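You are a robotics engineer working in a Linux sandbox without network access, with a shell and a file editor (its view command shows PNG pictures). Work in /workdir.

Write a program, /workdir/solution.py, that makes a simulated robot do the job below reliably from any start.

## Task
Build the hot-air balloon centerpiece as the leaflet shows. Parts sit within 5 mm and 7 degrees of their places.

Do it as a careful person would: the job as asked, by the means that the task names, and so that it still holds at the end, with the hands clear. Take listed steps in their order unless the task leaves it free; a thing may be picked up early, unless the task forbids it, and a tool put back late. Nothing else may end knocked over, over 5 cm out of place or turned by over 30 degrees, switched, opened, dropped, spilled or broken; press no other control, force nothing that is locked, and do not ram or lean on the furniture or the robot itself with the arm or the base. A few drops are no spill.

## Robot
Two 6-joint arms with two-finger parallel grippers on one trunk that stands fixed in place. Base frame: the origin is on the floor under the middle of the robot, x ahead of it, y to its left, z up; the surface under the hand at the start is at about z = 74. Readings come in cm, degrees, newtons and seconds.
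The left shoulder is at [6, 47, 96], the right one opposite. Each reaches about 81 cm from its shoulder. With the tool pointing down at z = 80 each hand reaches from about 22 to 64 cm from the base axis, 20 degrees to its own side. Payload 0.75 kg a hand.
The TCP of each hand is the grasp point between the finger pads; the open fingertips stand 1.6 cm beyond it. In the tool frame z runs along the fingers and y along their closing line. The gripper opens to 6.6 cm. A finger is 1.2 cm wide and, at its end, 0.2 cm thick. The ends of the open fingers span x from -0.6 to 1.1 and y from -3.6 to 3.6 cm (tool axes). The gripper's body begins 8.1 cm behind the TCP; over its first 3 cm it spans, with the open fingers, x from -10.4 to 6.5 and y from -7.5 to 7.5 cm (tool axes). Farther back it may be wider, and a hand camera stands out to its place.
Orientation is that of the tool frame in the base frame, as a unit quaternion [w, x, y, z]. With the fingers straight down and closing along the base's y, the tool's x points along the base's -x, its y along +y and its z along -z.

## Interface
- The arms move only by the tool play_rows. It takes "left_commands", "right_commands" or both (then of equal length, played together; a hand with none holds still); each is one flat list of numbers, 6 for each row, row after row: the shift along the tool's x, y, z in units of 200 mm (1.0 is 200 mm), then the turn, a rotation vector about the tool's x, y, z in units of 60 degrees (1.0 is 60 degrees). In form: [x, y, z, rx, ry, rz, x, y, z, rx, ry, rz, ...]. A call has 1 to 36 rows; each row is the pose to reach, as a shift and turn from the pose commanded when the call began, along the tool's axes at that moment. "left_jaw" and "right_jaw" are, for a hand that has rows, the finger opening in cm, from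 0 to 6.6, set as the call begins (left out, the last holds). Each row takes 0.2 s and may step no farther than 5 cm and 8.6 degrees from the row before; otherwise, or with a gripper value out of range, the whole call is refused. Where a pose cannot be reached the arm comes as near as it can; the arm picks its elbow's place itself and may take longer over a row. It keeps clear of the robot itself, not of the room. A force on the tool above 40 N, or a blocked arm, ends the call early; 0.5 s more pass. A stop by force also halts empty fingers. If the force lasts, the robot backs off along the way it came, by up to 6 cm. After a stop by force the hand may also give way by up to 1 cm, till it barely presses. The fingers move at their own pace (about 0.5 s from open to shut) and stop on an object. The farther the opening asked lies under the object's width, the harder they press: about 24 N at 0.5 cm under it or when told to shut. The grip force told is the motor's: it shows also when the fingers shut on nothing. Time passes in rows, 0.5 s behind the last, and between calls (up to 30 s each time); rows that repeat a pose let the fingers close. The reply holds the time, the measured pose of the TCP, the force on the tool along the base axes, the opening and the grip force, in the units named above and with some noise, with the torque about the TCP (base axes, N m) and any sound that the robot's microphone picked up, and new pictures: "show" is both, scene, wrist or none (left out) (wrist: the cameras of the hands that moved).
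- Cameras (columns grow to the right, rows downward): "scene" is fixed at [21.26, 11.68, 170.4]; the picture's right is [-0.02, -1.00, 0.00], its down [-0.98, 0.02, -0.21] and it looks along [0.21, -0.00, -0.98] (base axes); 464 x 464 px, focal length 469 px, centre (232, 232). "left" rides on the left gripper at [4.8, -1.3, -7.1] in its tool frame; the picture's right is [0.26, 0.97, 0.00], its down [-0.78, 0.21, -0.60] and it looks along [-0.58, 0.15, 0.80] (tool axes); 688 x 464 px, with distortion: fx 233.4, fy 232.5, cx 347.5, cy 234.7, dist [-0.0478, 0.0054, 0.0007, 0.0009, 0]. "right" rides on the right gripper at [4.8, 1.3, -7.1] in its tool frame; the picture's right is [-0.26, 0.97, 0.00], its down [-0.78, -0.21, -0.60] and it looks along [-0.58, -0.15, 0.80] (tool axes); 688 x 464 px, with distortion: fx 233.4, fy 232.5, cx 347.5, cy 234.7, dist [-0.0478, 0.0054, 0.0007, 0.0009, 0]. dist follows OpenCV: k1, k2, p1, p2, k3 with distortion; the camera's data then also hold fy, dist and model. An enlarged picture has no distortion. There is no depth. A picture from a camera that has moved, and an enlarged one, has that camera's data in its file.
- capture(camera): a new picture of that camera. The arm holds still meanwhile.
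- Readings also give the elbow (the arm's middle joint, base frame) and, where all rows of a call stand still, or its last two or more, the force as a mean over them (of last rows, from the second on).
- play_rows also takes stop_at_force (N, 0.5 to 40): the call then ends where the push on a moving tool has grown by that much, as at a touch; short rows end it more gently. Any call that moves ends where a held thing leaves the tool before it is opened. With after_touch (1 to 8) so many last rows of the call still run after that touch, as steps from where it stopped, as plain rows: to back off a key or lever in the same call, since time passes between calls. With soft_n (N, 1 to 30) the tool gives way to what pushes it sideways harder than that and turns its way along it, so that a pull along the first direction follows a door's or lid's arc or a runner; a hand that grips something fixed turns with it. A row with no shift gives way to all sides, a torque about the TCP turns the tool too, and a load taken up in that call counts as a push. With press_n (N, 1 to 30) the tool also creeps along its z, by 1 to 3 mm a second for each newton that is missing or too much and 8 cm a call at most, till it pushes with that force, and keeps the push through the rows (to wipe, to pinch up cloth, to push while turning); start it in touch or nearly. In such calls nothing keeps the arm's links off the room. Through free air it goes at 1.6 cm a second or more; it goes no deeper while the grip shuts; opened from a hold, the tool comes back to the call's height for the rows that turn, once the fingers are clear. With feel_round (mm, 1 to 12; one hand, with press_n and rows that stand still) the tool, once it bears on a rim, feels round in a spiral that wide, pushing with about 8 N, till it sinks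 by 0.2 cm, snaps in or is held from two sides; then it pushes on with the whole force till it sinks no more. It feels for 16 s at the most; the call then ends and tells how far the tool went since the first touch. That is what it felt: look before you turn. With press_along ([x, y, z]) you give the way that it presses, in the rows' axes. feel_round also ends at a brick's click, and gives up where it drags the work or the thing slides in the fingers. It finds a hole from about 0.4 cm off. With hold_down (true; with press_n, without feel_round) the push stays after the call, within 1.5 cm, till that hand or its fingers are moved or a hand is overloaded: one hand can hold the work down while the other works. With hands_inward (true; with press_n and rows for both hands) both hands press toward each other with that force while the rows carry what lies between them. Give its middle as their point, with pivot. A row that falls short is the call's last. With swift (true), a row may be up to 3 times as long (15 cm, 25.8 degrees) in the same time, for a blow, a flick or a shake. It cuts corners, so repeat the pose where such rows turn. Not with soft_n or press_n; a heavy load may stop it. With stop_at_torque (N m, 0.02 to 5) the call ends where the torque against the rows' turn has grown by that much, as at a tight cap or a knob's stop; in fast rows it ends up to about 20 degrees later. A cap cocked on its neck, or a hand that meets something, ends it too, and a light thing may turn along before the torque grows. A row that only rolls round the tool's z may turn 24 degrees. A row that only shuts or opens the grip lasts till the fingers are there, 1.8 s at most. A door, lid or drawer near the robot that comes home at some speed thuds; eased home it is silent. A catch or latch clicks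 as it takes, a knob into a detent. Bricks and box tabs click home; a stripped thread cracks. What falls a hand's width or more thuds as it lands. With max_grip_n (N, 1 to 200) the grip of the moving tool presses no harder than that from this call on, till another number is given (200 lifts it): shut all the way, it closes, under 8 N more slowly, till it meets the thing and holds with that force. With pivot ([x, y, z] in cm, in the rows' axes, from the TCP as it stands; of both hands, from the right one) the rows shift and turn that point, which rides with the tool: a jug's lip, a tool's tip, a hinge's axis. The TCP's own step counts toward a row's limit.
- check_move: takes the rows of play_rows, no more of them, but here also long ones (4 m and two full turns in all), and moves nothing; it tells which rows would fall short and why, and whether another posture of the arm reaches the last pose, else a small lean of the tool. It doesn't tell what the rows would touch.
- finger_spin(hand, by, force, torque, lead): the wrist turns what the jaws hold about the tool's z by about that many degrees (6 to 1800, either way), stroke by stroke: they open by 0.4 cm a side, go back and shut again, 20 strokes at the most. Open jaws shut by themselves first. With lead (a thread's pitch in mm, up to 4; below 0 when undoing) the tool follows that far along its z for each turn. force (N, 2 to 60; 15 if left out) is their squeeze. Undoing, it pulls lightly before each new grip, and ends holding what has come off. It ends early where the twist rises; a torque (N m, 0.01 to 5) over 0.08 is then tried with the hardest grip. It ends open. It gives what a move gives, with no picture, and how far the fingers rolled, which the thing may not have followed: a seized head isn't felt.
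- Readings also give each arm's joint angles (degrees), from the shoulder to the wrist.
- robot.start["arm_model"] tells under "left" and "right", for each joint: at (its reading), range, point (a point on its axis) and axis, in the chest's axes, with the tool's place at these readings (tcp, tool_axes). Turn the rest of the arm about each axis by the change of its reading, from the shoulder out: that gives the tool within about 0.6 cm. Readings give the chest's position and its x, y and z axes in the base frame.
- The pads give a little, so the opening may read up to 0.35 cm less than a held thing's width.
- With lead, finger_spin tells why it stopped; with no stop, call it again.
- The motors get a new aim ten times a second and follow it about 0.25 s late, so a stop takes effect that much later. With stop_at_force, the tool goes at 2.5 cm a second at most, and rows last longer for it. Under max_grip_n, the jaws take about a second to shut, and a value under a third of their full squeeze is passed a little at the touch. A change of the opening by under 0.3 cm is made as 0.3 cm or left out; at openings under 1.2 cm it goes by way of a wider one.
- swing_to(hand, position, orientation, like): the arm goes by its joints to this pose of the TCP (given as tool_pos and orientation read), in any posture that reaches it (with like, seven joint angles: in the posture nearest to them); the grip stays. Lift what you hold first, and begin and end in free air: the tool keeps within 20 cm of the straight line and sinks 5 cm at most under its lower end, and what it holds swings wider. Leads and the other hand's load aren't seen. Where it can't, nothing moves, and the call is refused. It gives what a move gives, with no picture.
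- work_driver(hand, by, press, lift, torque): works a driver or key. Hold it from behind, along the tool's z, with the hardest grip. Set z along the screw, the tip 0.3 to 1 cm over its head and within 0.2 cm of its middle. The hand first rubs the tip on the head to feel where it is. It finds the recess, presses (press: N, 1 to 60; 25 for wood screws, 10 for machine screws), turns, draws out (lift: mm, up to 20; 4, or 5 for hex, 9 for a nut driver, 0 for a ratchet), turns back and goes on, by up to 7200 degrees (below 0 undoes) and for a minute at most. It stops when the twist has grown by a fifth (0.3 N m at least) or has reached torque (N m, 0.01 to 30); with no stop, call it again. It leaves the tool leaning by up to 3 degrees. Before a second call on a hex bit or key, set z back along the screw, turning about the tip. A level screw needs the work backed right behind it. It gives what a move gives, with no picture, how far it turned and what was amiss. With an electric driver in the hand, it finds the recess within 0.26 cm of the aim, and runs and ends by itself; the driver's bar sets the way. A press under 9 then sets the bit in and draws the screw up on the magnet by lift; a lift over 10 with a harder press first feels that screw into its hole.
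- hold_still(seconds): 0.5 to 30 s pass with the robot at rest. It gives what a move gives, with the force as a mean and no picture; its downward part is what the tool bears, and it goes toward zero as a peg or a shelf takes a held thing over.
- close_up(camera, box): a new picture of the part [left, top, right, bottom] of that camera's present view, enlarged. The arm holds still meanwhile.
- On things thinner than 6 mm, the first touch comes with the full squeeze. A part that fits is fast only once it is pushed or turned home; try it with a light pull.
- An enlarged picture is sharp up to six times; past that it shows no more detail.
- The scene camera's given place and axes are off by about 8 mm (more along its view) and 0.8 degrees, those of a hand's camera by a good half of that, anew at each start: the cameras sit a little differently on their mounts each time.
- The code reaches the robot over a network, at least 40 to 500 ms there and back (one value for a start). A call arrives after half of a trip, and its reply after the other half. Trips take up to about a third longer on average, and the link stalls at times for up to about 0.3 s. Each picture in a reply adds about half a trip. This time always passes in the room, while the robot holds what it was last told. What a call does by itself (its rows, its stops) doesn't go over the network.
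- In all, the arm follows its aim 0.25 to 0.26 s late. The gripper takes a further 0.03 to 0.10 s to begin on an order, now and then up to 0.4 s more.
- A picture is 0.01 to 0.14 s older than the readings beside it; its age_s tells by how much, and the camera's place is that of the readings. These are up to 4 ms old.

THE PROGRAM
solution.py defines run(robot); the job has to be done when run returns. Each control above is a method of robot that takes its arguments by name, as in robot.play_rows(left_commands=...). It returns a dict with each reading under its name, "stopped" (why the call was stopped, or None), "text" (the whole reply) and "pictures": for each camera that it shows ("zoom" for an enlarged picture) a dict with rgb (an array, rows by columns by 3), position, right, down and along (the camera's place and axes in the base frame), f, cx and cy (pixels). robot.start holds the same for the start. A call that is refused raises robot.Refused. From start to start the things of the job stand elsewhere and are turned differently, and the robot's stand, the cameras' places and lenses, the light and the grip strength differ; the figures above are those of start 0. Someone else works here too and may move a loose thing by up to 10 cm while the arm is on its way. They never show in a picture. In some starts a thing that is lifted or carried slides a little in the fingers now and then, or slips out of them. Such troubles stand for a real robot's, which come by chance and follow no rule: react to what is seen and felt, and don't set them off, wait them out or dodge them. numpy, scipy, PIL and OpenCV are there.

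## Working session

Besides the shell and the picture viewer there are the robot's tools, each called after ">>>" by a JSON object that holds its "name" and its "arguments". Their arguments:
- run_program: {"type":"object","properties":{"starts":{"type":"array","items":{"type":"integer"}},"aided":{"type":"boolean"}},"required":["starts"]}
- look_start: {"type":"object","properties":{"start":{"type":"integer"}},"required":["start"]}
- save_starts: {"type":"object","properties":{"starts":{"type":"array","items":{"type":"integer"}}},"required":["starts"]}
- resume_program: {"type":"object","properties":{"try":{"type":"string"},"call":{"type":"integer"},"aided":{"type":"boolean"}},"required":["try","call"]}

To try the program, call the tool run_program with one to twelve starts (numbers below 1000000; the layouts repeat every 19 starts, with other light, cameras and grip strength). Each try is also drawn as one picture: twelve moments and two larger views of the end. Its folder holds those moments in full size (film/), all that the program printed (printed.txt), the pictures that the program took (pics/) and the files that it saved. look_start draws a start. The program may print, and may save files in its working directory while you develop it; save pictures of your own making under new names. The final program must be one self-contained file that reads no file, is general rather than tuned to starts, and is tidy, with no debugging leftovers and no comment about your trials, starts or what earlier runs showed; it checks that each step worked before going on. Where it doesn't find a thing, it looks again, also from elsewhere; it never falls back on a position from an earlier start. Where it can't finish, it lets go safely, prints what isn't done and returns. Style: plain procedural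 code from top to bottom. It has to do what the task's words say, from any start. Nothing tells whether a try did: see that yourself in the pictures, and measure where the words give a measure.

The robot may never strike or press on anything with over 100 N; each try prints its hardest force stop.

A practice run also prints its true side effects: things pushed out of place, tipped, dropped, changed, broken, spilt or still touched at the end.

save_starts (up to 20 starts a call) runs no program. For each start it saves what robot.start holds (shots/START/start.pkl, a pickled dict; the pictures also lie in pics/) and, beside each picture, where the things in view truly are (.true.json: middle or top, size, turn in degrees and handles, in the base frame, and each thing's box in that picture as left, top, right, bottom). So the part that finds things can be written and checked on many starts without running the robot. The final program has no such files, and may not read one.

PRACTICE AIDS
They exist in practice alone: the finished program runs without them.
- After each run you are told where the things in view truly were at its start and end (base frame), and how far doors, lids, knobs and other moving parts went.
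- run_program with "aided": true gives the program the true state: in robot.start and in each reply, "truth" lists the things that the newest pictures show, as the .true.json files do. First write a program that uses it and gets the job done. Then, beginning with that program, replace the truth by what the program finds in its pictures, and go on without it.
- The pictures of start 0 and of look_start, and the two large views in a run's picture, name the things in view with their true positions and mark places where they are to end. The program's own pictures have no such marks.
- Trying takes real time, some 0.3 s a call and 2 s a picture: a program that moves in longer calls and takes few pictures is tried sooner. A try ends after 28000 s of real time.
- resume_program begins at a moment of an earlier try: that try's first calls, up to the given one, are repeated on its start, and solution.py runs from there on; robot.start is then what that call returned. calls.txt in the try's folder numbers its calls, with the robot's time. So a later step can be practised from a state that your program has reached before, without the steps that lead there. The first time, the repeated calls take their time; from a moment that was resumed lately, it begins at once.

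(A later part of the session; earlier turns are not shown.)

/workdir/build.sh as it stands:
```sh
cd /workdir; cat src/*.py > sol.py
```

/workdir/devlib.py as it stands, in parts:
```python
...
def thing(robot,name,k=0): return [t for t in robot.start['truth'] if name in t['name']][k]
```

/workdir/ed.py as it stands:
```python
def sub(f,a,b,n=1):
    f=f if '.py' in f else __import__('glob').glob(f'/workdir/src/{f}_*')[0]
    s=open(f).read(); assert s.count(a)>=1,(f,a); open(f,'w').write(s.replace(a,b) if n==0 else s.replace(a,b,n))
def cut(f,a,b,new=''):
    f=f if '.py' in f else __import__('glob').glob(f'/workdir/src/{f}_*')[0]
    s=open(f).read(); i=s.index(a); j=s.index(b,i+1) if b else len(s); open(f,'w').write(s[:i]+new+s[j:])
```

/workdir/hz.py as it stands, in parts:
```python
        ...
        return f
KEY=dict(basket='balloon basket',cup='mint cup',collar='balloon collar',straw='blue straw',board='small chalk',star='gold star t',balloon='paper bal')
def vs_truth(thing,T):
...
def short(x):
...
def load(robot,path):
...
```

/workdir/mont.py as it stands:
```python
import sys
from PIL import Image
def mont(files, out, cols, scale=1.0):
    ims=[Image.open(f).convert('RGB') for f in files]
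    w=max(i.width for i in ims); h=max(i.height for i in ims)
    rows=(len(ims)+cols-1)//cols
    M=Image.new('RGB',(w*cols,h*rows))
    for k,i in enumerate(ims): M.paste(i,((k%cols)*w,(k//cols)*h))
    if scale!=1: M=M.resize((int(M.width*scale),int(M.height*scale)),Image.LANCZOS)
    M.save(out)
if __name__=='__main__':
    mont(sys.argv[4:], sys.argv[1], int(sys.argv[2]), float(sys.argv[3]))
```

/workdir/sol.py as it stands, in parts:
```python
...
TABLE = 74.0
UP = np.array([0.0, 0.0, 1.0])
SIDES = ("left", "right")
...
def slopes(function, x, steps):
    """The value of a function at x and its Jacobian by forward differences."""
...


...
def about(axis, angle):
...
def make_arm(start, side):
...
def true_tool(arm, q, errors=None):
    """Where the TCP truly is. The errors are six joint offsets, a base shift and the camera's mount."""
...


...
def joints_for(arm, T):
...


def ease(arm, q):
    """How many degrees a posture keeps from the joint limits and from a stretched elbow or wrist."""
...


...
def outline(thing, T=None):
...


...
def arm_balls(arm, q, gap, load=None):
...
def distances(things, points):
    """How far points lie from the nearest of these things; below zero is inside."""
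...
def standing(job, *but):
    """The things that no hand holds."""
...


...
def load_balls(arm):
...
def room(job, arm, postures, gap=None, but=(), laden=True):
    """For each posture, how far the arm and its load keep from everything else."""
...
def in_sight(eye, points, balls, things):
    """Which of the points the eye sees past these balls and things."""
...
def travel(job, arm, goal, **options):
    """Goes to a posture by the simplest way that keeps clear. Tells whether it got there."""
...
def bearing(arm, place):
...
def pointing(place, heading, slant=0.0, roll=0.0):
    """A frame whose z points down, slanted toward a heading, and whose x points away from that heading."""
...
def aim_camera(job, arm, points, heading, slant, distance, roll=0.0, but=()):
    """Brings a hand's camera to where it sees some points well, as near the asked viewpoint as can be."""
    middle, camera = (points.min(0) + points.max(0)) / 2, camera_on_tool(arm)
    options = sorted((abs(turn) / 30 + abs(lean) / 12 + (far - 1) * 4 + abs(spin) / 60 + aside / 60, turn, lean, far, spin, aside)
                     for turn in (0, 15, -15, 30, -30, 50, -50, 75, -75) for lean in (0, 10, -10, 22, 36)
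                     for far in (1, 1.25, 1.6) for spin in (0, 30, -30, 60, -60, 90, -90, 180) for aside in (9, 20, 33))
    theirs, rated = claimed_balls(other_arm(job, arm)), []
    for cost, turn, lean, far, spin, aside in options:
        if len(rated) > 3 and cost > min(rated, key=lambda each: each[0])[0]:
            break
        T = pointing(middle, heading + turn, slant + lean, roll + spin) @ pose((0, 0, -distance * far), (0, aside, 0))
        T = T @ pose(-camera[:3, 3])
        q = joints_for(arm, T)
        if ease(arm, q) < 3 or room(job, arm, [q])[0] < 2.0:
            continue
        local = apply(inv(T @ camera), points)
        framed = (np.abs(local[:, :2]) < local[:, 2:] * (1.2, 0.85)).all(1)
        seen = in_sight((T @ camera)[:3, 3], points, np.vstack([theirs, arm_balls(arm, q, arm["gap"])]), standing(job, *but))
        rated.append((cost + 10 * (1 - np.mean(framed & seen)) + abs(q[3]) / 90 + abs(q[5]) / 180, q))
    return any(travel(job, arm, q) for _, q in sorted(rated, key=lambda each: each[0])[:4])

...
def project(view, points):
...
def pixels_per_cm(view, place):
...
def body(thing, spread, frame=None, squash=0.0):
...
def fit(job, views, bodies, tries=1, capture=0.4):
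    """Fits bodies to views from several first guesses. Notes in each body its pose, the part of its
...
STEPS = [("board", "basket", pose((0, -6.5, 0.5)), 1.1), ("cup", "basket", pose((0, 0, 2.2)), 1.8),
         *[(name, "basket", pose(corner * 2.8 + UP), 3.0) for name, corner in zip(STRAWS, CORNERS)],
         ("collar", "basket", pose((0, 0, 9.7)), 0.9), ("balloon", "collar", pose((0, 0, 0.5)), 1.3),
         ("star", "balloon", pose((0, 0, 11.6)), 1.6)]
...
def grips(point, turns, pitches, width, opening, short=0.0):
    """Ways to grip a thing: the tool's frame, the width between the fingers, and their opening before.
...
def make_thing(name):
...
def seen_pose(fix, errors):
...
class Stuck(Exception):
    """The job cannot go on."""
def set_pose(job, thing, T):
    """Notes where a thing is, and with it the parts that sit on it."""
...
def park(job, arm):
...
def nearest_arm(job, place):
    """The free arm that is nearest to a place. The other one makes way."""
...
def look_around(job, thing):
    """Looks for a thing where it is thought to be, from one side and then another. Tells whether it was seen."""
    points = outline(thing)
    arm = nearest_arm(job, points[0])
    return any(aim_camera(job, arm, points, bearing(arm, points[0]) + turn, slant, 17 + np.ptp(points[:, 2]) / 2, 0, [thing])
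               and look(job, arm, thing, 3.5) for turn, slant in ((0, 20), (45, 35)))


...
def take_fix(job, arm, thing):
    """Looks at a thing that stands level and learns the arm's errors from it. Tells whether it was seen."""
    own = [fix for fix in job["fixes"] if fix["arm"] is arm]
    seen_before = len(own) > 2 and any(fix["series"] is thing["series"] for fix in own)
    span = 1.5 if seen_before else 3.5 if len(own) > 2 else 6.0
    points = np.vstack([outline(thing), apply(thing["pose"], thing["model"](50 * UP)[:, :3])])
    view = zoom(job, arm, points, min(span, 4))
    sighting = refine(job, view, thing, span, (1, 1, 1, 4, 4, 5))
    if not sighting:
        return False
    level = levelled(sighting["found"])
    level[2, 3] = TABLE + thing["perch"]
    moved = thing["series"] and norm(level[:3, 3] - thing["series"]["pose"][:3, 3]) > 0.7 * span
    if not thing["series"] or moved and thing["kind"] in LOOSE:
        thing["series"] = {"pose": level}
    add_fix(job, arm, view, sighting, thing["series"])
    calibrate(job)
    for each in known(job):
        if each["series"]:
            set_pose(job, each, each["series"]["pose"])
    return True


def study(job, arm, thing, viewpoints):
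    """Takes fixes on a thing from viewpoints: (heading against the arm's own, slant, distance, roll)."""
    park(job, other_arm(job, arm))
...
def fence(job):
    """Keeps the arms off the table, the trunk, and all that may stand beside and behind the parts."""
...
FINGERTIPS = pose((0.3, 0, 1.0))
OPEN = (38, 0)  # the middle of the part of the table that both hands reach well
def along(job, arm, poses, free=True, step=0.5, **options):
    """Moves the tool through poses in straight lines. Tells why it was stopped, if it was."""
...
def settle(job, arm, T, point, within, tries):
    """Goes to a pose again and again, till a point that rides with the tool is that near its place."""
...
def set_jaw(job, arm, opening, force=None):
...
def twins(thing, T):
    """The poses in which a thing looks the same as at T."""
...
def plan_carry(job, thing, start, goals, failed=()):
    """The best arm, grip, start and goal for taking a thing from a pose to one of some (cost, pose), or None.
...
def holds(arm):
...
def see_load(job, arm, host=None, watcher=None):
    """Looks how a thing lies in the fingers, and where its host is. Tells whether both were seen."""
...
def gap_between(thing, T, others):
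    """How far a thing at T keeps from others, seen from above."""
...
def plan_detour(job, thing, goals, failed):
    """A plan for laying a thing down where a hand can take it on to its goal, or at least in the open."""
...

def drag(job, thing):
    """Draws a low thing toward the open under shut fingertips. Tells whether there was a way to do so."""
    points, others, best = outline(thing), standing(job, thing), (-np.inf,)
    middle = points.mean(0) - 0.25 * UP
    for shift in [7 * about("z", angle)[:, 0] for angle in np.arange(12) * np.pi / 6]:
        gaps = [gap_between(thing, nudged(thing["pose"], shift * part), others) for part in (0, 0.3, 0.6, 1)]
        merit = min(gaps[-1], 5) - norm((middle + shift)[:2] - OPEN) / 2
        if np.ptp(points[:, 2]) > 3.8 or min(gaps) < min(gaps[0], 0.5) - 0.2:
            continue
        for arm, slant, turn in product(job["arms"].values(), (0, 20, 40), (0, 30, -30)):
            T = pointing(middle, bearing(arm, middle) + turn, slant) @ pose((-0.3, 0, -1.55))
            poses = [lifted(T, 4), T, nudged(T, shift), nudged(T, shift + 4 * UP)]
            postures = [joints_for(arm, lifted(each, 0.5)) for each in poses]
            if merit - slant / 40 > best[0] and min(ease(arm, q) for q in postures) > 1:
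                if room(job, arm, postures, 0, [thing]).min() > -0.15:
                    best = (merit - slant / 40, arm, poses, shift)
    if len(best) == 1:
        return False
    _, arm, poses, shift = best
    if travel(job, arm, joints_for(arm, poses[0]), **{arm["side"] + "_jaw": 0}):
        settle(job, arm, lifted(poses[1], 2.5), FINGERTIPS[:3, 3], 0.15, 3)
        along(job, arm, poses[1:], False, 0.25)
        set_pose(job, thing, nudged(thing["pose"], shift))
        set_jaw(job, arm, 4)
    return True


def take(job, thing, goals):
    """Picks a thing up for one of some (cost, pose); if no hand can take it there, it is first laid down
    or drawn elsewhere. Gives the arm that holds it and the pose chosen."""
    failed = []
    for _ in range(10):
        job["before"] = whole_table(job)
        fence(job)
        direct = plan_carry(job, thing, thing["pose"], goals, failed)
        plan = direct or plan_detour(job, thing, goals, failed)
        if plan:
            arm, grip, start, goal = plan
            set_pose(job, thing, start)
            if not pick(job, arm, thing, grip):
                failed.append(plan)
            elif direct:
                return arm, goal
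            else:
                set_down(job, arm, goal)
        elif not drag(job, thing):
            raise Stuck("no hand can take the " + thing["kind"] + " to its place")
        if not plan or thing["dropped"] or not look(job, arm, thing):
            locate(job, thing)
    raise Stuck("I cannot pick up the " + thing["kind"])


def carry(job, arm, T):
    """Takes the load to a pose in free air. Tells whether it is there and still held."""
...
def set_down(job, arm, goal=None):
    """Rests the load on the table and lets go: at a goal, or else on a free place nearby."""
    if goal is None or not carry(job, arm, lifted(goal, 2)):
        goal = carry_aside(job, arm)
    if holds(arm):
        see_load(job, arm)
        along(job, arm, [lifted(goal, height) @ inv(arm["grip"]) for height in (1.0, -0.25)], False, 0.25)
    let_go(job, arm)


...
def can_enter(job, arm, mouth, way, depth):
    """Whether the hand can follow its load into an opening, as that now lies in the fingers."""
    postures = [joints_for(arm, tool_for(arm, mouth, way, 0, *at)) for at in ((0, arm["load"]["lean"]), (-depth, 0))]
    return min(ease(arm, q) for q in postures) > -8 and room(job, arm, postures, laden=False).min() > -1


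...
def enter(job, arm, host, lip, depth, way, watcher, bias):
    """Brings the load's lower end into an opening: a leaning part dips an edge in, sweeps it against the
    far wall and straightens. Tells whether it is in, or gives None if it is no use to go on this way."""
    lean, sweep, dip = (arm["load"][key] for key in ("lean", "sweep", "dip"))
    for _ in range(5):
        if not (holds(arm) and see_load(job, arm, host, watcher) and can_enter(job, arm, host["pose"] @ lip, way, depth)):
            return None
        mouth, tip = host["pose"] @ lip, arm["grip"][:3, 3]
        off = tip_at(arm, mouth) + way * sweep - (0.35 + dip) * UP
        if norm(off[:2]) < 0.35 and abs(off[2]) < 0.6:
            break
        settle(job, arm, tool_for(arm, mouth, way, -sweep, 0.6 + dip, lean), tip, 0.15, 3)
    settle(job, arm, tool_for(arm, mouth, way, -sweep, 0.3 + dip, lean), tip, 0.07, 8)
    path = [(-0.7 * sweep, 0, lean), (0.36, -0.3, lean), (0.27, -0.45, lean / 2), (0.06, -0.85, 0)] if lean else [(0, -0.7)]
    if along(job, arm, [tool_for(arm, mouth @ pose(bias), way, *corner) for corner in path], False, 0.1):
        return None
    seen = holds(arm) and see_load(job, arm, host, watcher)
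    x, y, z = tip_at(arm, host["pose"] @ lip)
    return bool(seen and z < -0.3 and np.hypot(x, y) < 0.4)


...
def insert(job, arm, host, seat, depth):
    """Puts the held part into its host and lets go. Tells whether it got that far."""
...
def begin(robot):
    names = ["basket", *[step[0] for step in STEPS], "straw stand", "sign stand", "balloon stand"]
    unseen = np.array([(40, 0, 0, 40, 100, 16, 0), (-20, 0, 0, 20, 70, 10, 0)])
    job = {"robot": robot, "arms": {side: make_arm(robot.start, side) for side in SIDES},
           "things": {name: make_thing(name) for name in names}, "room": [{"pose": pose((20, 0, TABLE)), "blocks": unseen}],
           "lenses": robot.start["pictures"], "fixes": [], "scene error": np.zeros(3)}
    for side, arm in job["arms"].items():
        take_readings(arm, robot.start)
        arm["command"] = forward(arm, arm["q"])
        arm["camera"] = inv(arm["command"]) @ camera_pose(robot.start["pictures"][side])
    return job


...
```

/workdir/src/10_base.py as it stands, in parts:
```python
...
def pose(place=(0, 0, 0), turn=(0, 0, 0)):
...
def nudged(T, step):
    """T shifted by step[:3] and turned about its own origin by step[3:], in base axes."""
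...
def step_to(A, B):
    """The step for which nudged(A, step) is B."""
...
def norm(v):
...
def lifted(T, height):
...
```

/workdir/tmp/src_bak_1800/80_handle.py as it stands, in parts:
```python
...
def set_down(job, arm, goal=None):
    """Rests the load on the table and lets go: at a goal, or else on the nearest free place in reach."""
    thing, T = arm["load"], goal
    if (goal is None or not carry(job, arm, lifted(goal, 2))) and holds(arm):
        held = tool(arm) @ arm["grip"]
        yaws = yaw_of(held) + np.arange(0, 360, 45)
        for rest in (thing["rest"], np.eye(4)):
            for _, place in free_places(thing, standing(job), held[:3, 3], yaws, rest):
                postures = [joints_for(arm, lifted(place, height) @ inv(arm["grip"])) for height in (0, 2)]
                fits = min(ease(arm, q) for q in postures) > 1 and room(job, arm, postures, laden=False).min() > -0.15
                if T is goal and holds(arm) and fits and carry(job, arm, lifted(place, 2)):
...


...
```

```bash
cd /workdir; python3 - <<'E'
from ed import *
sub('85','> -8 and room(job, arm, postures, laden=False).min() > -1\n','> -5 and room(job, arm, postures, laden=False).min() > -0.6\n')
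E
sh build.sh; cat > tmp/t3.py <<'E'
import sys,glob; sys.path.insert(0,'/workdir')
from hz import *
steps={s[0]:s for s in STEPS}
def parked(job):
    for a in job['arms'].values():
        o=np.sign(a['shoulder'][1]); a['q']=joints_for(a, pointing(a["shoulder"] + (29, 6 * o, 12), 12 * o)); a['load']=None
    fence(job)
def follow(job,arm,path,*a,**k): arm['q']=path[-1]; arm['gap']=k.get(arm['side']+'_jaw',arm['gap'])
sol.follow=follow; sol.set_jaw=lambda *a:None
job=load(None,'runs/030_start44/s0.job'); parked(job); arm=job['arms']['left']
T=pose((44.89,16.11,80.22)); q=np.array([39.15,29.95,108.47,7.95,12.91,166.84]); T[:3,:3]=true_tool(arm,q)[:3,:3]; arm['q']=joints_for(arm,T); arm['gap']=6.6
job['things']['board']['pose']=None
print('44',arm['q'],ease(arm,arm['q']),park(job,arm))
for st,f,name in [(47,'s1','board'),(41,'s1','board'),(56,'s1','board'),(46,'stuck','star'),(45,'stuck','collar')]:
    job=load(None,f'runs/030_start{st}/{f}.job'); th=job['things']; s=th[name]
    _,h,seat,_=steps[name]; g=th[h]['pose']@seat; t0=time.time(); print(st,name,short(s['pose']),outline(s).mean(0),end=': ')
    for n in range(4):
        parked(job)
        d=plan_carry(job,s,s['pose'],[(0,g)]); p=d or plan_detour(job,s,[(0,g)],[])
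        if not p:
            r=drag(job,s); print('drag',r,outline(s).mean(0),end=' | ')
            if r: continue
            break
        print('direct' if d else 'detour',p[0]['side'],short(p[1][0]),p[1][1],'' if d else short(p[3]),end=' | ')
        if d: break
        s['pose']=p[3]
    print(f'{time.time()-t0:.0f}s')
E
python3 tmp/t3.py
```

```text
44 [ 38.33  28.51 108.55   8.45  14.34 165.7 ] 6.3429263444917705 True
47 board <[61.07  8.76 74.31] y176 t89> [61.21 11.39 74.36]: drag True [57.71  5.33 74.36] | drag True [51.65  1.83 74.36] | drag True [44.65  1.83 74.36] | direct left <[0.   1.5  5.56] y90 t130> 4.9  | 147s
41 board <[53.04  3.79 74.27] y-47 t90> [54.96  5.59 74.27]: drag True [48.9   2.09 74.27] | detour right <[0.  1.7 2. ] y-90 t70> 4.9 <[46.  -1.2 74.2] y180 t90> | direct left <[0.   1.5  5.56] y90 t130> 4.9  | 62s
56 board <[51.56 33.07 79.23] y-91 t116> [51.53 30.7  78.07]: drag False [51.53 30.7  78.07] | 38s
46 star <[40.13  3.79 74.62] y150 t73> [38.04  4.95 75.37]: drag False [38.04  4.95 75.37] | 29s
45 collar <[39.67 -0.35 76.65] y56 t0> [39.66 -0.35 78.  ]: drag False [39.66 -0.35 78.  ] | 31s
```

```bash
cd /workdir; cat > tmp/t4.py <<'E'
import sys,glob; sys.path.insert(0,'/workdir')
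from hz import *
def parked(job):
    for a in job['arms'].values():
        o=np.sign(a['shoulder'][1]); a['q']=joints_for(a, pointing(a["shoulder"] + (29, 6 * o, 12), 12 * o)); a['load']=None
    fence(job)
for st,f,name in [(46,'stuck','star'),(56,'s1','board')]:
    job=load(None,f'runs/030_start{st}/{f}.job'); th=job['things']; thing=th[name]; parked(job)
    print(st,{n:short(t['pose']) for n,t in th.items() if n in ('basket','straw stand','balloon','sign stand','straw 1','star')})
    points, others = outline(thing), standing(job, thing); print(np.ptp(points[:,2]))
    middle = points.mean(0) - 0.25 * UP
    for a in range(0,360,30):
        shift=7*about('z',np.radians(a))[:,0]
        print(a,np.array([gap_between(thing, nudged(thing["pose"], shift * part), others) for part in (0, 0.3, 0.6, 1)]),end='; ')
    print()
    r=[]
    for arm, slant, turn,roll in product(job["arms"].values(), (0, 20, 40,55,70), (0, 30, -30,60,-60,90,-90),(0,90,-90,180)):
        T = pointing(middle, bearing(arm, middle) + turn, slant,roll) @ pose((-0.3, 0, -1.55))
        P=[joints_for(arm,lifted(T,h)) for h in (0.5,4.5)]
        e=min(ease(arm,q) for q in P)
        if e>1: r.append((round(room(job,arm,P,0,[thing]).min(),2),arm['side'],slant,turn,roll,round(e)))
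    print(sorted(r)[::-1][:12])
E
python3 tmp/t4.py; python3 mont.py tmp/m.png 2 0.8 $(ls runs/030_start46/v*.jpg | tail -2)
```

```text
46 {'basket': '<[34.09  1.97 74.01] y-30 t0>', 'straw 1': '<[35.16 -1.86 75.02] y-30 t0>', 'balloon': '<[33.93  1.99 84.28] y-149 t0>', 'star': '<[40.13  3.79 74.62] y150 t73>', 'straw stand': '<[46.34 29.04 74.  ] y0 t0>', 'sign stand': '<[57.34 21.13 74.  ] y-90 t0>'}
4.458169615375496
0 [0.06 1.1  2.14 2.32]; 30 [ 0.06  1.53  0.21 -0.02]; 60 [ 0.06  1.27 -0.01 -0.12]; 90 [ 0.06  1.6  -0.01 -0.01]; 120 [0.06 1.13 1.25 0.68]; 150 [0.06 0.08 0.11 0.22]; 180 [ 0.06 -0.97 -1.3  -1.3 ]; 210 [ 0.06 -1.3  -1.3  -1.3 ]; 240 [ 0.06 -1.29 -1.3  -1.3 ]; 270 [ 0.06 -1.29 -1.29 -1.29]; 300 [ 0.06 -1.   -1.28  0.4 ]; 330 [0.06 0.05 0.04 1.42]; 
[(np.float64(0.26), 'left', 55, -60, 90, 18), (np.float64(0.26), 'left', 55, -60, -90, 18), (np.float64(0.2), 'left', 55, -60, 0, 18), (np.float64(0.18), 'left', 40, -60, -90, 22), (np.float64(0.17), 'left', 55, -90, 90, 3), (np.float64(0.17), 'left', 55, -90, -90, 2), (np.float64(0.15), 'left', 55, -90, 0, 3), (np.float64(0.12), 'left', 55, -30, 0, 15), (np.float64(0.11), 'left', 40, -60, 90, 11), (np.float64(0.1), 'left', 55, -30, 90, 13), (np.float64(0.1), 'left', 55, -30, -90, 15), (np.float64(0.1), 'left', 40, -60, 180, 22)]
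56 {'basket': '<[33.25  3.52 74.  ] y-28 t0>', 'straw 1': '<[49.29 26.28 74.6 ] y-0 t0>', 'balloon': '<[ 52.75 -12.72  74.7 ] y30 t0>', 'star': '<[57.71 24.62 74.6 ] y-90 t0>', 'straw stand': '<[46.71 28.9  74.  ] y-0 t0>', 'sign stand': '<[57.68 20.82 74.  ] y-90 t0>'}
7.053261495294734
0 [ 0.1   1.92 -0.18 -0.4 ]; 30 [0.1  1.91 1.12 2.36]; 60 [0.1  1.14 2.17 3.57]; 90 [0.1  0.09 0.07 0.08]; 120 [ 0.1  -0.96 -1.3  -1.16]; 150 [ 0.1 -1.3 -1.3 -1.3]; 180 [ 0.1 -1.3 -1.3 -1.3]; 210 [ 0.1 -1.3 -1.3 -1.3]; 240 [ 0.1  -0.93 -1.3  -1.3 ]; 270 [0.1  0.12 0.14 0.16]; 300 [0.1  1.17 1.88 0.46]; 330 [ 0.1   1.93  0.36 -0.4 ]; 
[(np.float64(-0.01), 'left', 0, 90, 90, 30), (np.float64(-0.01), 'left', 0, 0, 0, 30), (np.float64(-0.01), 'left', 0, -90, -90, 30), (np.float64(-0.19), 'left', 0, 90, 180, 30), (np.float64(-0.19), 'left', 0, 0, 90, 30), (np.float64(-0.19), 'left', 0, -90, 0, 30), (np.float64(-0.3), 'left', 20, 0, 0, 18), (np.float64(-0.38), 'left', 20, 0, 90, 18), (np.float64(-0.44), 'left', 0, 90, 0, 30), (np.float64(-0.44), 'left', 0, 0, -90, 30), (np.float64(-0.44), 'left', 0, -90, 180, 30), (np.float64(-0.63), 'left', 20, 90, 90, 28)]
```

View /workdir/tmp/m.png

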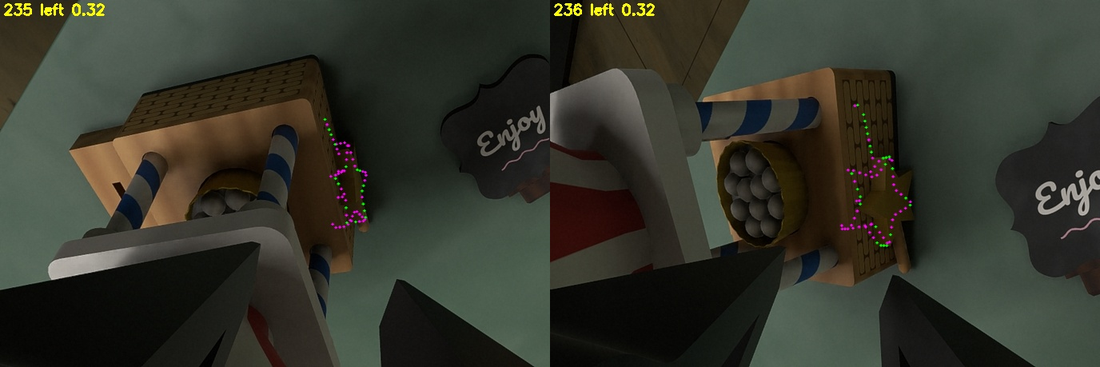

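```bash
cd /workdir; cat > tmp/t5.py <<'E'
import sys,glob; sys.path.insert(0,'/workdir')
from hz import *
ims=[]
for d in sorted(glob.glob('runs/030_start*')):
    for f in sorted(glob.glob(d+'/w*.pkl'))[50:110]:
        V=pickle.load(open(f,'rb'))
        if V['cam']=='scene': continue
        b=[t for t in V['truth'] or [] if 'small chalk' in t['name']]
        if b and b[0].get('tilt',0) and abs(b[0]['tilt']-90)<5:
            c=np.array(b[0]['centre']); p=project(V,c); s=pixels_per_cm(V,c)
            if 100<p[0]<590 and 80<p[1]<380:
                r=int(4*s); im=cv2.getRectSubPix(V['rgb'],(2*r,2*r),tuple(map(float,p))); im=cv2.resize(im,(200,200))[...,::-1].copy()
                cv2.putText(im,d[-2:],(3,15),0,0.5,(0,255,255),1); ims.append(im); print(d[-2:],b[0]); break
while len(ims)%5: ims.append(ims[0]*0)
cv2.imwrite('tmp/m.png',np.vstack([np.hstack(ims[i:i+5]) for i in range(0,len(ims),5)]))
E
python3 tmp/t5.py | cut -c1-250
```

```text
40 {'name': 'small chalkboard', 'centre': [34.3, 0.0, 78.2], 'size': [5.4, 0.4, 6.4], 'yaw': -48.0, 'tilt': 90, 'foot_top_z': [78.0, 78.4]}
41 {'name': 'small chalkboard', 'centre': [54.6, 11.1, 74.2], 'size': [5.4, 0.4, 6.4], 'yaw': 165.0, 'tilt': 90, 'foot_top_z': [74.0, 74.4]}
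42 {'name': 'small chalkboard', 'centre': [37.6, 2.4, 78.2], 'size': [5.4, 0.4, 6.4], 'yaw': -63.0, 'tilt': 90, 'foot_top_z': [78.0, 78.4]}
44 {'name': 'small chalkboard', 'centre': [46.4, 10.3, 74.2], 'size': [5.4, 0.4, 6.4], 'yaw': -115.0, 'tilt': 90, 'foot_top_z': [74.0, 74.4]}
45 {'name': 'small chalkboard', 'centre': [36.7, 5.3, 78.2], 'size': [5.4, 0.4, 6.4], 'yaw': -38.0, 'tilt': 90, 'foot_top_z': [78.0, 78.4]}
46 {'name': 'small chalkboard', 'centre': [55.8, 12.3, 75.1], 'size': [5.4, 0.4, 6.4], 'yaw': -95.0, 'tilt': 92, 'foot_top_z': [73.9, 76.3]}
47 {'name': 'small chalkboard', 'centre': [60.9, 11.9, 74.2], 'size': [5.4, 0.4, 6.4], 'yaw': -4.0, 'tilt': 90, 'foot_top_z': [74.0, 74.4]}
49 {'name': 'small chalkboard', 'centre': [46.7, 13.0, 74.2], 'size': [5.4, 0.4, 6.4], 'yaw': -64.0, 'tilt': 90, 'foot_top_z': [74.0, 74.4]}
52 {'name': 'small chalkboard', 'centre': [36.5, -0.1, 78.2], 'size': [5.4, 0.4, 6.4], 'yaw': -87.0, 'tilt': 90, 'foot_top_z': [78.0, 78.4]}
55 {'name': 'small chalkboard', 'centre': [54.3, 32.7, 74.2], 'size': [5.4, 0.4, 6.4], 'yaw': -18.0, 'tilt': 90, 'foot_top_z': [74.0, 74.4]}
57 {'name': 'small chalkboard', 'centre': [35.8, 1.2, 78.2], 'size': [5.4, 0.4, 6.4], 'yaw': -37.0, 'tilt': 90, 'foot_top_z': [78.0, 78.4]}
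```

View /workdir/tmp/m.png

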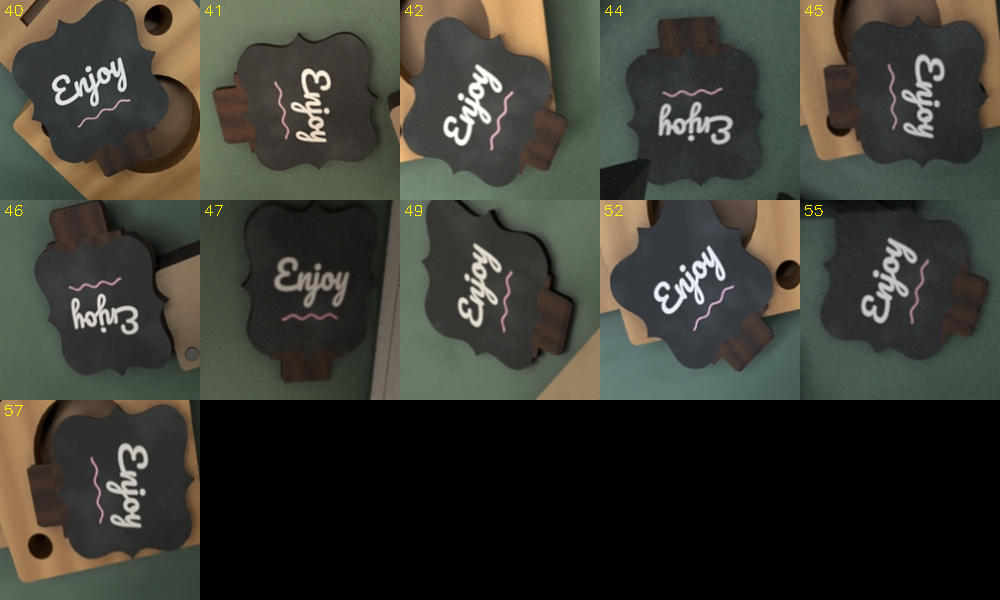

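```bash
cd /workdir; python3 - <<'E'
from ed import *
cut('80','def drag(','def take(','''def plan_drag(job, thing):
    """The best arm and tool poses for drawing a thing toward the open under shut fingertips, or None."""
    column = outline(thing).mean(0) + np.arange(0, 8, 0.05)[:, None] * UP
    top, others, best = column[(distances([thing], column) > 0).argmax()], standing(job, thing), (np.inf, None)
    for shift in [7 * about("z", angle)[:, 0] for angle in np.arange(12) * np.pi / 6]:
        gaps = [gap_between(thing, nudged(thing["pose"], shift * part), others) for part in (0, 0.3, 0.6, 1)]
        if min(gaps) < min(gaps[0], 0.5) - 0.2:
            continue
        for arm, slant, turn in product(job["arms"].values(), (0, 20, 40, 55), (0, 30, -30, 60, -60)):
            cost = norm((top + shift)[:2] - OPEN) / 2 - min(gaps[-1], 5) + slant / 40
            T = pointing(top, bearing(arm, top) + turn, slant) @ pose((-0.3, 0, -1.55))
            poses = [lifted(T, 3), T, nudged(T, shift), nudged(T, shift + 3 * UP)]
            postures = [joints_for(arm, each) for each in poses]
            in_reach = cost < best[0] and min(ease(arm, q) for q in postures) > 1
            if in_reach and room(job, arm, postures, 0, [thing]).min() > -0.15:
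                best = (cost, (arm, poses))
    return best[1]


def drag(job, thing):
    """Draws a thing that no hand can grip toward the open."""
    plan = plan_drag(job, thing)
    if not plan:
        raise Stuck("no hand can take the " + thing["kind"] + " to its place")
    arm, poses = plan
    if travel(job, arm, joints_for(arm, poses[0]), **{arm["side"] + "_jaw": 0}):
        settle(job, arm, lifted(poses[1], 1.5), FINGERTIPS[:3, 3], 0.15, 3)
        along(job, arm, [lifted(T, -0.5) for T in poses[1:]], False, 0.25)
        set_pose(job, thing, nudged(thing["pose"], step_to(poses[1], poses[2])))
        set_jaw(job, arm, 4)


''')
sub('80','''        elif not drag(job, thing):
            raise Stuck("no hand can take the " + thing["kind"] + " to its place")
''','''        else:
            drag(job, thing)
''')
E
sh build.sh; python3 - <<'E'
s=open('/workdir/tmp/t3.py').read()
s=s.replace("""r=drag(job,s); print('drag',r,outline(s).mean(0),end=' | ')
            if r: continue
            break""","""r=plan_drag(job,s); print('drag',r and (r[0]['side'],short(r[1][1]),short(r[1][2])),end=' | ')
            break""").replace("(47,'s1','board'),","")
open('/workdir/tmp/t3.py','w').write(s)
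E
python3 tmp/t3.py
```

```text
44 [ 38.33  28.51 108.55   8.45  14.34 165.7 ] 6.3429263444917705 True
41 board <[53.04  3.79 74.27] y-47 t90> [54.96  5.59 74.27]: drag ('left', '<[54.77  5.75 76.08] y-40 t160>', '<[48.71  2.25 76.08] y-40 t160>') | 34s
56 board <[51.56 33.07 79.23] y-91 t116> [51.53 30.7  78.07]: drag ('left', '<[51.82 30.6  82.52] y0 t180>', '<[51.82 23.6  82.52] y0 t180>') | 39s
46 star <[40.13  3.79 74.62] y150 t73> [38.04  4.95 75.37]: drag ('left', '<[37.9   6.04 78.4 ] y-83 t125>', '<[43.97  2.54 78.4 ] y-83 t125>') | 29s
45 collar <[39.67 -0.35 76.65] y56 t0> [39.66 -0.35 78.  ]: drag None | 30s
```

```bash
cd /workdir; awk 'length>120 {print FILENAME":"FNR": "length": "$0}' src/*.py
```

```text
src/35_room.py:126: 121:     rise, fall = (far * max(0, TABLE + 5.5 - arm_balls(arm, q, gap, load_balls(arm))[:, 2].min()) for q in (start, goal))
src/35_room.py:164: 130:     options = sorted((abs(turn) / 30 + abs(lean) / 12 + (far - 1) * 4 + abs(spin) / 60 + aside / 60, turn, lean, far, spin, aside)
src/35_room.py:178: 125:         seen = in_sight((T @ camera)[:3, 3], points, np.vstack([theirs, arm_balls(arm, q, arm["gap"])]), standing(job, *but))
src/50_parts.py:176: 130:         grips=grips((0, 0, 11.85), (0, 20, 40), (0, 15, 30), 1.8, 4.2) + grips((0, 0, 12.3), (0, 20, 40), (50, 75, 100), 1.8, 4.2)
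src/50_parts.py:183: 125:         + grips((0, 0, 2.7), (90,), (60, 75, 90, 110), 2.1, 4.4, 0.1) + grips((0, 0, 1.0), (90,), (90, 115), 0.6, 2.4, 0.1)),
src/60_cal.py:41: 126:                 fix["at"], fix["slopes"] = errors, slopes(lambda e: step_to(thing, seen_pose(fix, e)), errors, [0.01] * 15)[1]
src/70_find.py:131: 121:             sighting = max(sighting, fit(job, [view], [body(guess, spread)], tries, 0.5), key=lambda each: each["share"])
src/70_find.py:157: 125:     return any(aim_camera(job, arm, points, bearing(arm, points[0]) + turn, slant, 17 + np.ptp(points[:, 2]) / 2, 0, [thing])
src/80_handle.py:50: 130:             postures = [joints_for(arm, each @ frame @ pose((0, 0, -back))) for each, back in ((T, 0), (T, 4), (lifted(T, 4), 0))]
src/85_insert.py:55: 122:         if not (holds(arm) and see_load(job, arm, host, watcher) and can_enter(job, arm, host["pose"] @ lip, way, depth)):
src/85_insert.py:63: 124:     path = [(-0.7 * sweep, 0, lean), (0.36, -0.3, lean), (0.27, -0.45, lean / 2), (0.06, -0.85, 0)] if lean else [(0, -0.7)]
src/85_insert.py:134: 125:             off = min((step_to(T, part["found"]) for T in twins(thing, base["found"] @ seat)), key=lambda step: abs(step[5]))
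src/85_insert.py:135: 128:             if norm(off[:2]) < 0.7 and abs(off[2]) < 0.42 and norm(off[3:5]) < 5 and (thing["period"] <= 20 or abs(off[5]) < 5):
src/90_main.py:7: 124:            "things": {name: make_thing(name) for name in names}, "room": [{"pose": pose((20, 0, TABLE)), "blocks": unseen}],
```

```bash
cd /workdir; python3 - <<'E'
from ed import *
sub('35','''    rise, fall = (far * max(0, TABLE + 5.5 - arm_balls(arm, q, gap, load_balls(arm))[:, 2].min()) for q in (start, goal))
''','''    lowest = [arm_balls(arm, q, gap, load_balls(arm))[:, 2].min() for q in (start, goal)]
    rise, fall = (far * max(0, TABLE + 5.5 - height) for height in lowest)
''')
cut('35','    options = sorted((abs(turn)','    theirs, rated','''    options = product((0, 15, -15, 30, -30, 50, -50, 75, -75), (0, 10, -10, 22, 36), (1, 1.25, 1.6),
                      (0, 30, -30, 60, -60, 90, -90, 180), (9, 20, 33))
    options = sorted((abs(turn) / 30 + abs(lean) / 12 + (far - 1) * 4 + abs(spin) / 60 + aside / 60,
                      turn, lean, far, spin, aside) for turn, lean, far, spin, aside in options)
''')
sub('35','''        seen = in_sight((T @ camera)[:3, 3], points, np.vstack([theirs, arm_balls(arm, q, arm["gap"])]), standing(job, *but))
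''','''        balls = np.vstack([theirs, arm_balls(arm, q, arm["gap"])])
        seen = in_sight((T @ camera)[:3, 3], points, balls, standing(job, *but))
''')
sub('50','''(0, 15, 30), 1.8, 4.2) + grips((0, 0, 12.3)''','''(0, 15, 30), 1.8, 4.2)
        + grips((0, 0, 12.3)''')
sub('50','''2.1, 4.4, 0.1) + grips((0, 0, 1.0)''','''2.1, 4.4, 0.1)
        + grips((0, 0, 1.0)''')
sub('60','''                fix["at"], fix["slopes"] = errors, slopes(lambda e: step_to(thing, seen_pose(fix, e)), errors, [0.01] * 15)[1]
''','''                fix["at"] = errors
                fix["slopes"] = slopes(lambda e: step_to(thing, seen_pose(fix, e)), errors, [0.01] * 15)[1]
''')
sub('70','''            sighting = max(sighting, fit(job, [view], [body(guess, spread)], tries, 0.5), key=lambda each: each["share"])
''','''            other = fit(job, [view], [body(guess, spread)], tries, 0.5)
            sighting = max(sighting, other, key=lambda each: each["share"])
''')
sub('70','''    arm = nearest_arm(job, points[0])
    return any(aim_camera(job, arm, points, bearing(arm, points[0]) + turn, slant, 17 + np.ptp(points[:, 2]) / 2, 0, [thing])
''','''    arm, distance = nearest_arm(job, points[0]), 17 + np.ptp(points[:, 2]) / 2
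    return any(aim_camera(job, arm, points, bearing(arm, points[0]) + turn, slant, distance, 0, [thing])
''')
sub('80','''            postures = [joints_for(arm, each @ frame @ pose((0, 0, -back))) for each, back in ((T, 0), (T, 4), (lifted(T, 4), 0))]
''','''            poses = (T @ frame, T @ frame @ pose((0, 0, -4)), lifted(T @ frame, 4))
            postures = [joints_for(arm, each) for each in poses]
''')
sub('80','''    if goal is None or not carry(job, arm, lifted(goal, 2)):
        goal = carry_aside''','''    if (goal is None or not carry(job, arm, lifted(goal, 2))) and holds(arm):
        goal = carry_aside''')
sub('85','''        if not (holds(arm) and see_load(job, arm, host, watcher) and can_enter(job, arm, host["pose"] @ lip, way, depth)):
            return None
''','''        seen = holds(arm) and see_load(job, arm, host, watcher)
        if not seen or not can_enter(job, arm, host["pose"] @ lip, way, depth):
            return None
''')
sub('85','''    path = [(-0.7 * sweep, 0, lean), (0.36, -0.3, lean), (0.27, -0.45, lean / 2), (0.06, -0.85, 0)] if lean else [(0, -0.7)]
''','''    swept = [(-0.7 * sweep, 0, lean), (0.36, -0.3, lean), (0.27, -0.45, lean / 2), (0.06, -0.85, 0)]
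    path = swept if lean else [(0, -0.7)]
''')
cut('85','            off = min((step_to(T, part','                return True\n    return False\n\n\ndef squared','''            offs = [step_to(T, part["found"]) for T in twins(thing, base["found"] @ seat)]
            off = min(offs, key=lambda step: abs(step[5]))
            square = thing["period"] <= 20 or abs(off[5]) < 5
            if square and norm(off[:2]) < 0.7 and abs(off[2]) < 0.42 and norm(off[3:5]) < 5:
''')
cut('90','    unseen =','    for side, arm','''    caution = np.array([(40, 0, 0, 40, 100, 16, 0), (-20, 0, 0, 20, 70, 10, 0)])  # kept out of till all is found
    job = {"robot": robot, "arms": {side: make_arm(robot.start, side) for side in SIDES},
           "things": {name: make_thing(name) for name in names},
           "room": [{"pose": pose((20, 0, TABLE)), "blocks": caution}],
           "lenses": robot.start["pictures"], "fixes": [], "scene error": np.zeros(3)}
''')
E
sh build.sh; awk 'length>120 {print FILENAME":"FNR": "length": "$0}' src/*.py; python3 -c "import sol"; python3 tmp/t3.py | head -2; cp sol.py solution.py
```

```text
44 [ 38.33  28.51 108.55   8.45  14.34 165.7 ] 6.3429263444917705 True
41 board <[53.04  3.79 74.27] y-47 t90> [54.96  5.59 74.27]: drag ('left', '<[54.77  5.75 76.08] y-40 t160>', '<[48.71  2.25 76.08] y-40 t160>') | 34s
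```

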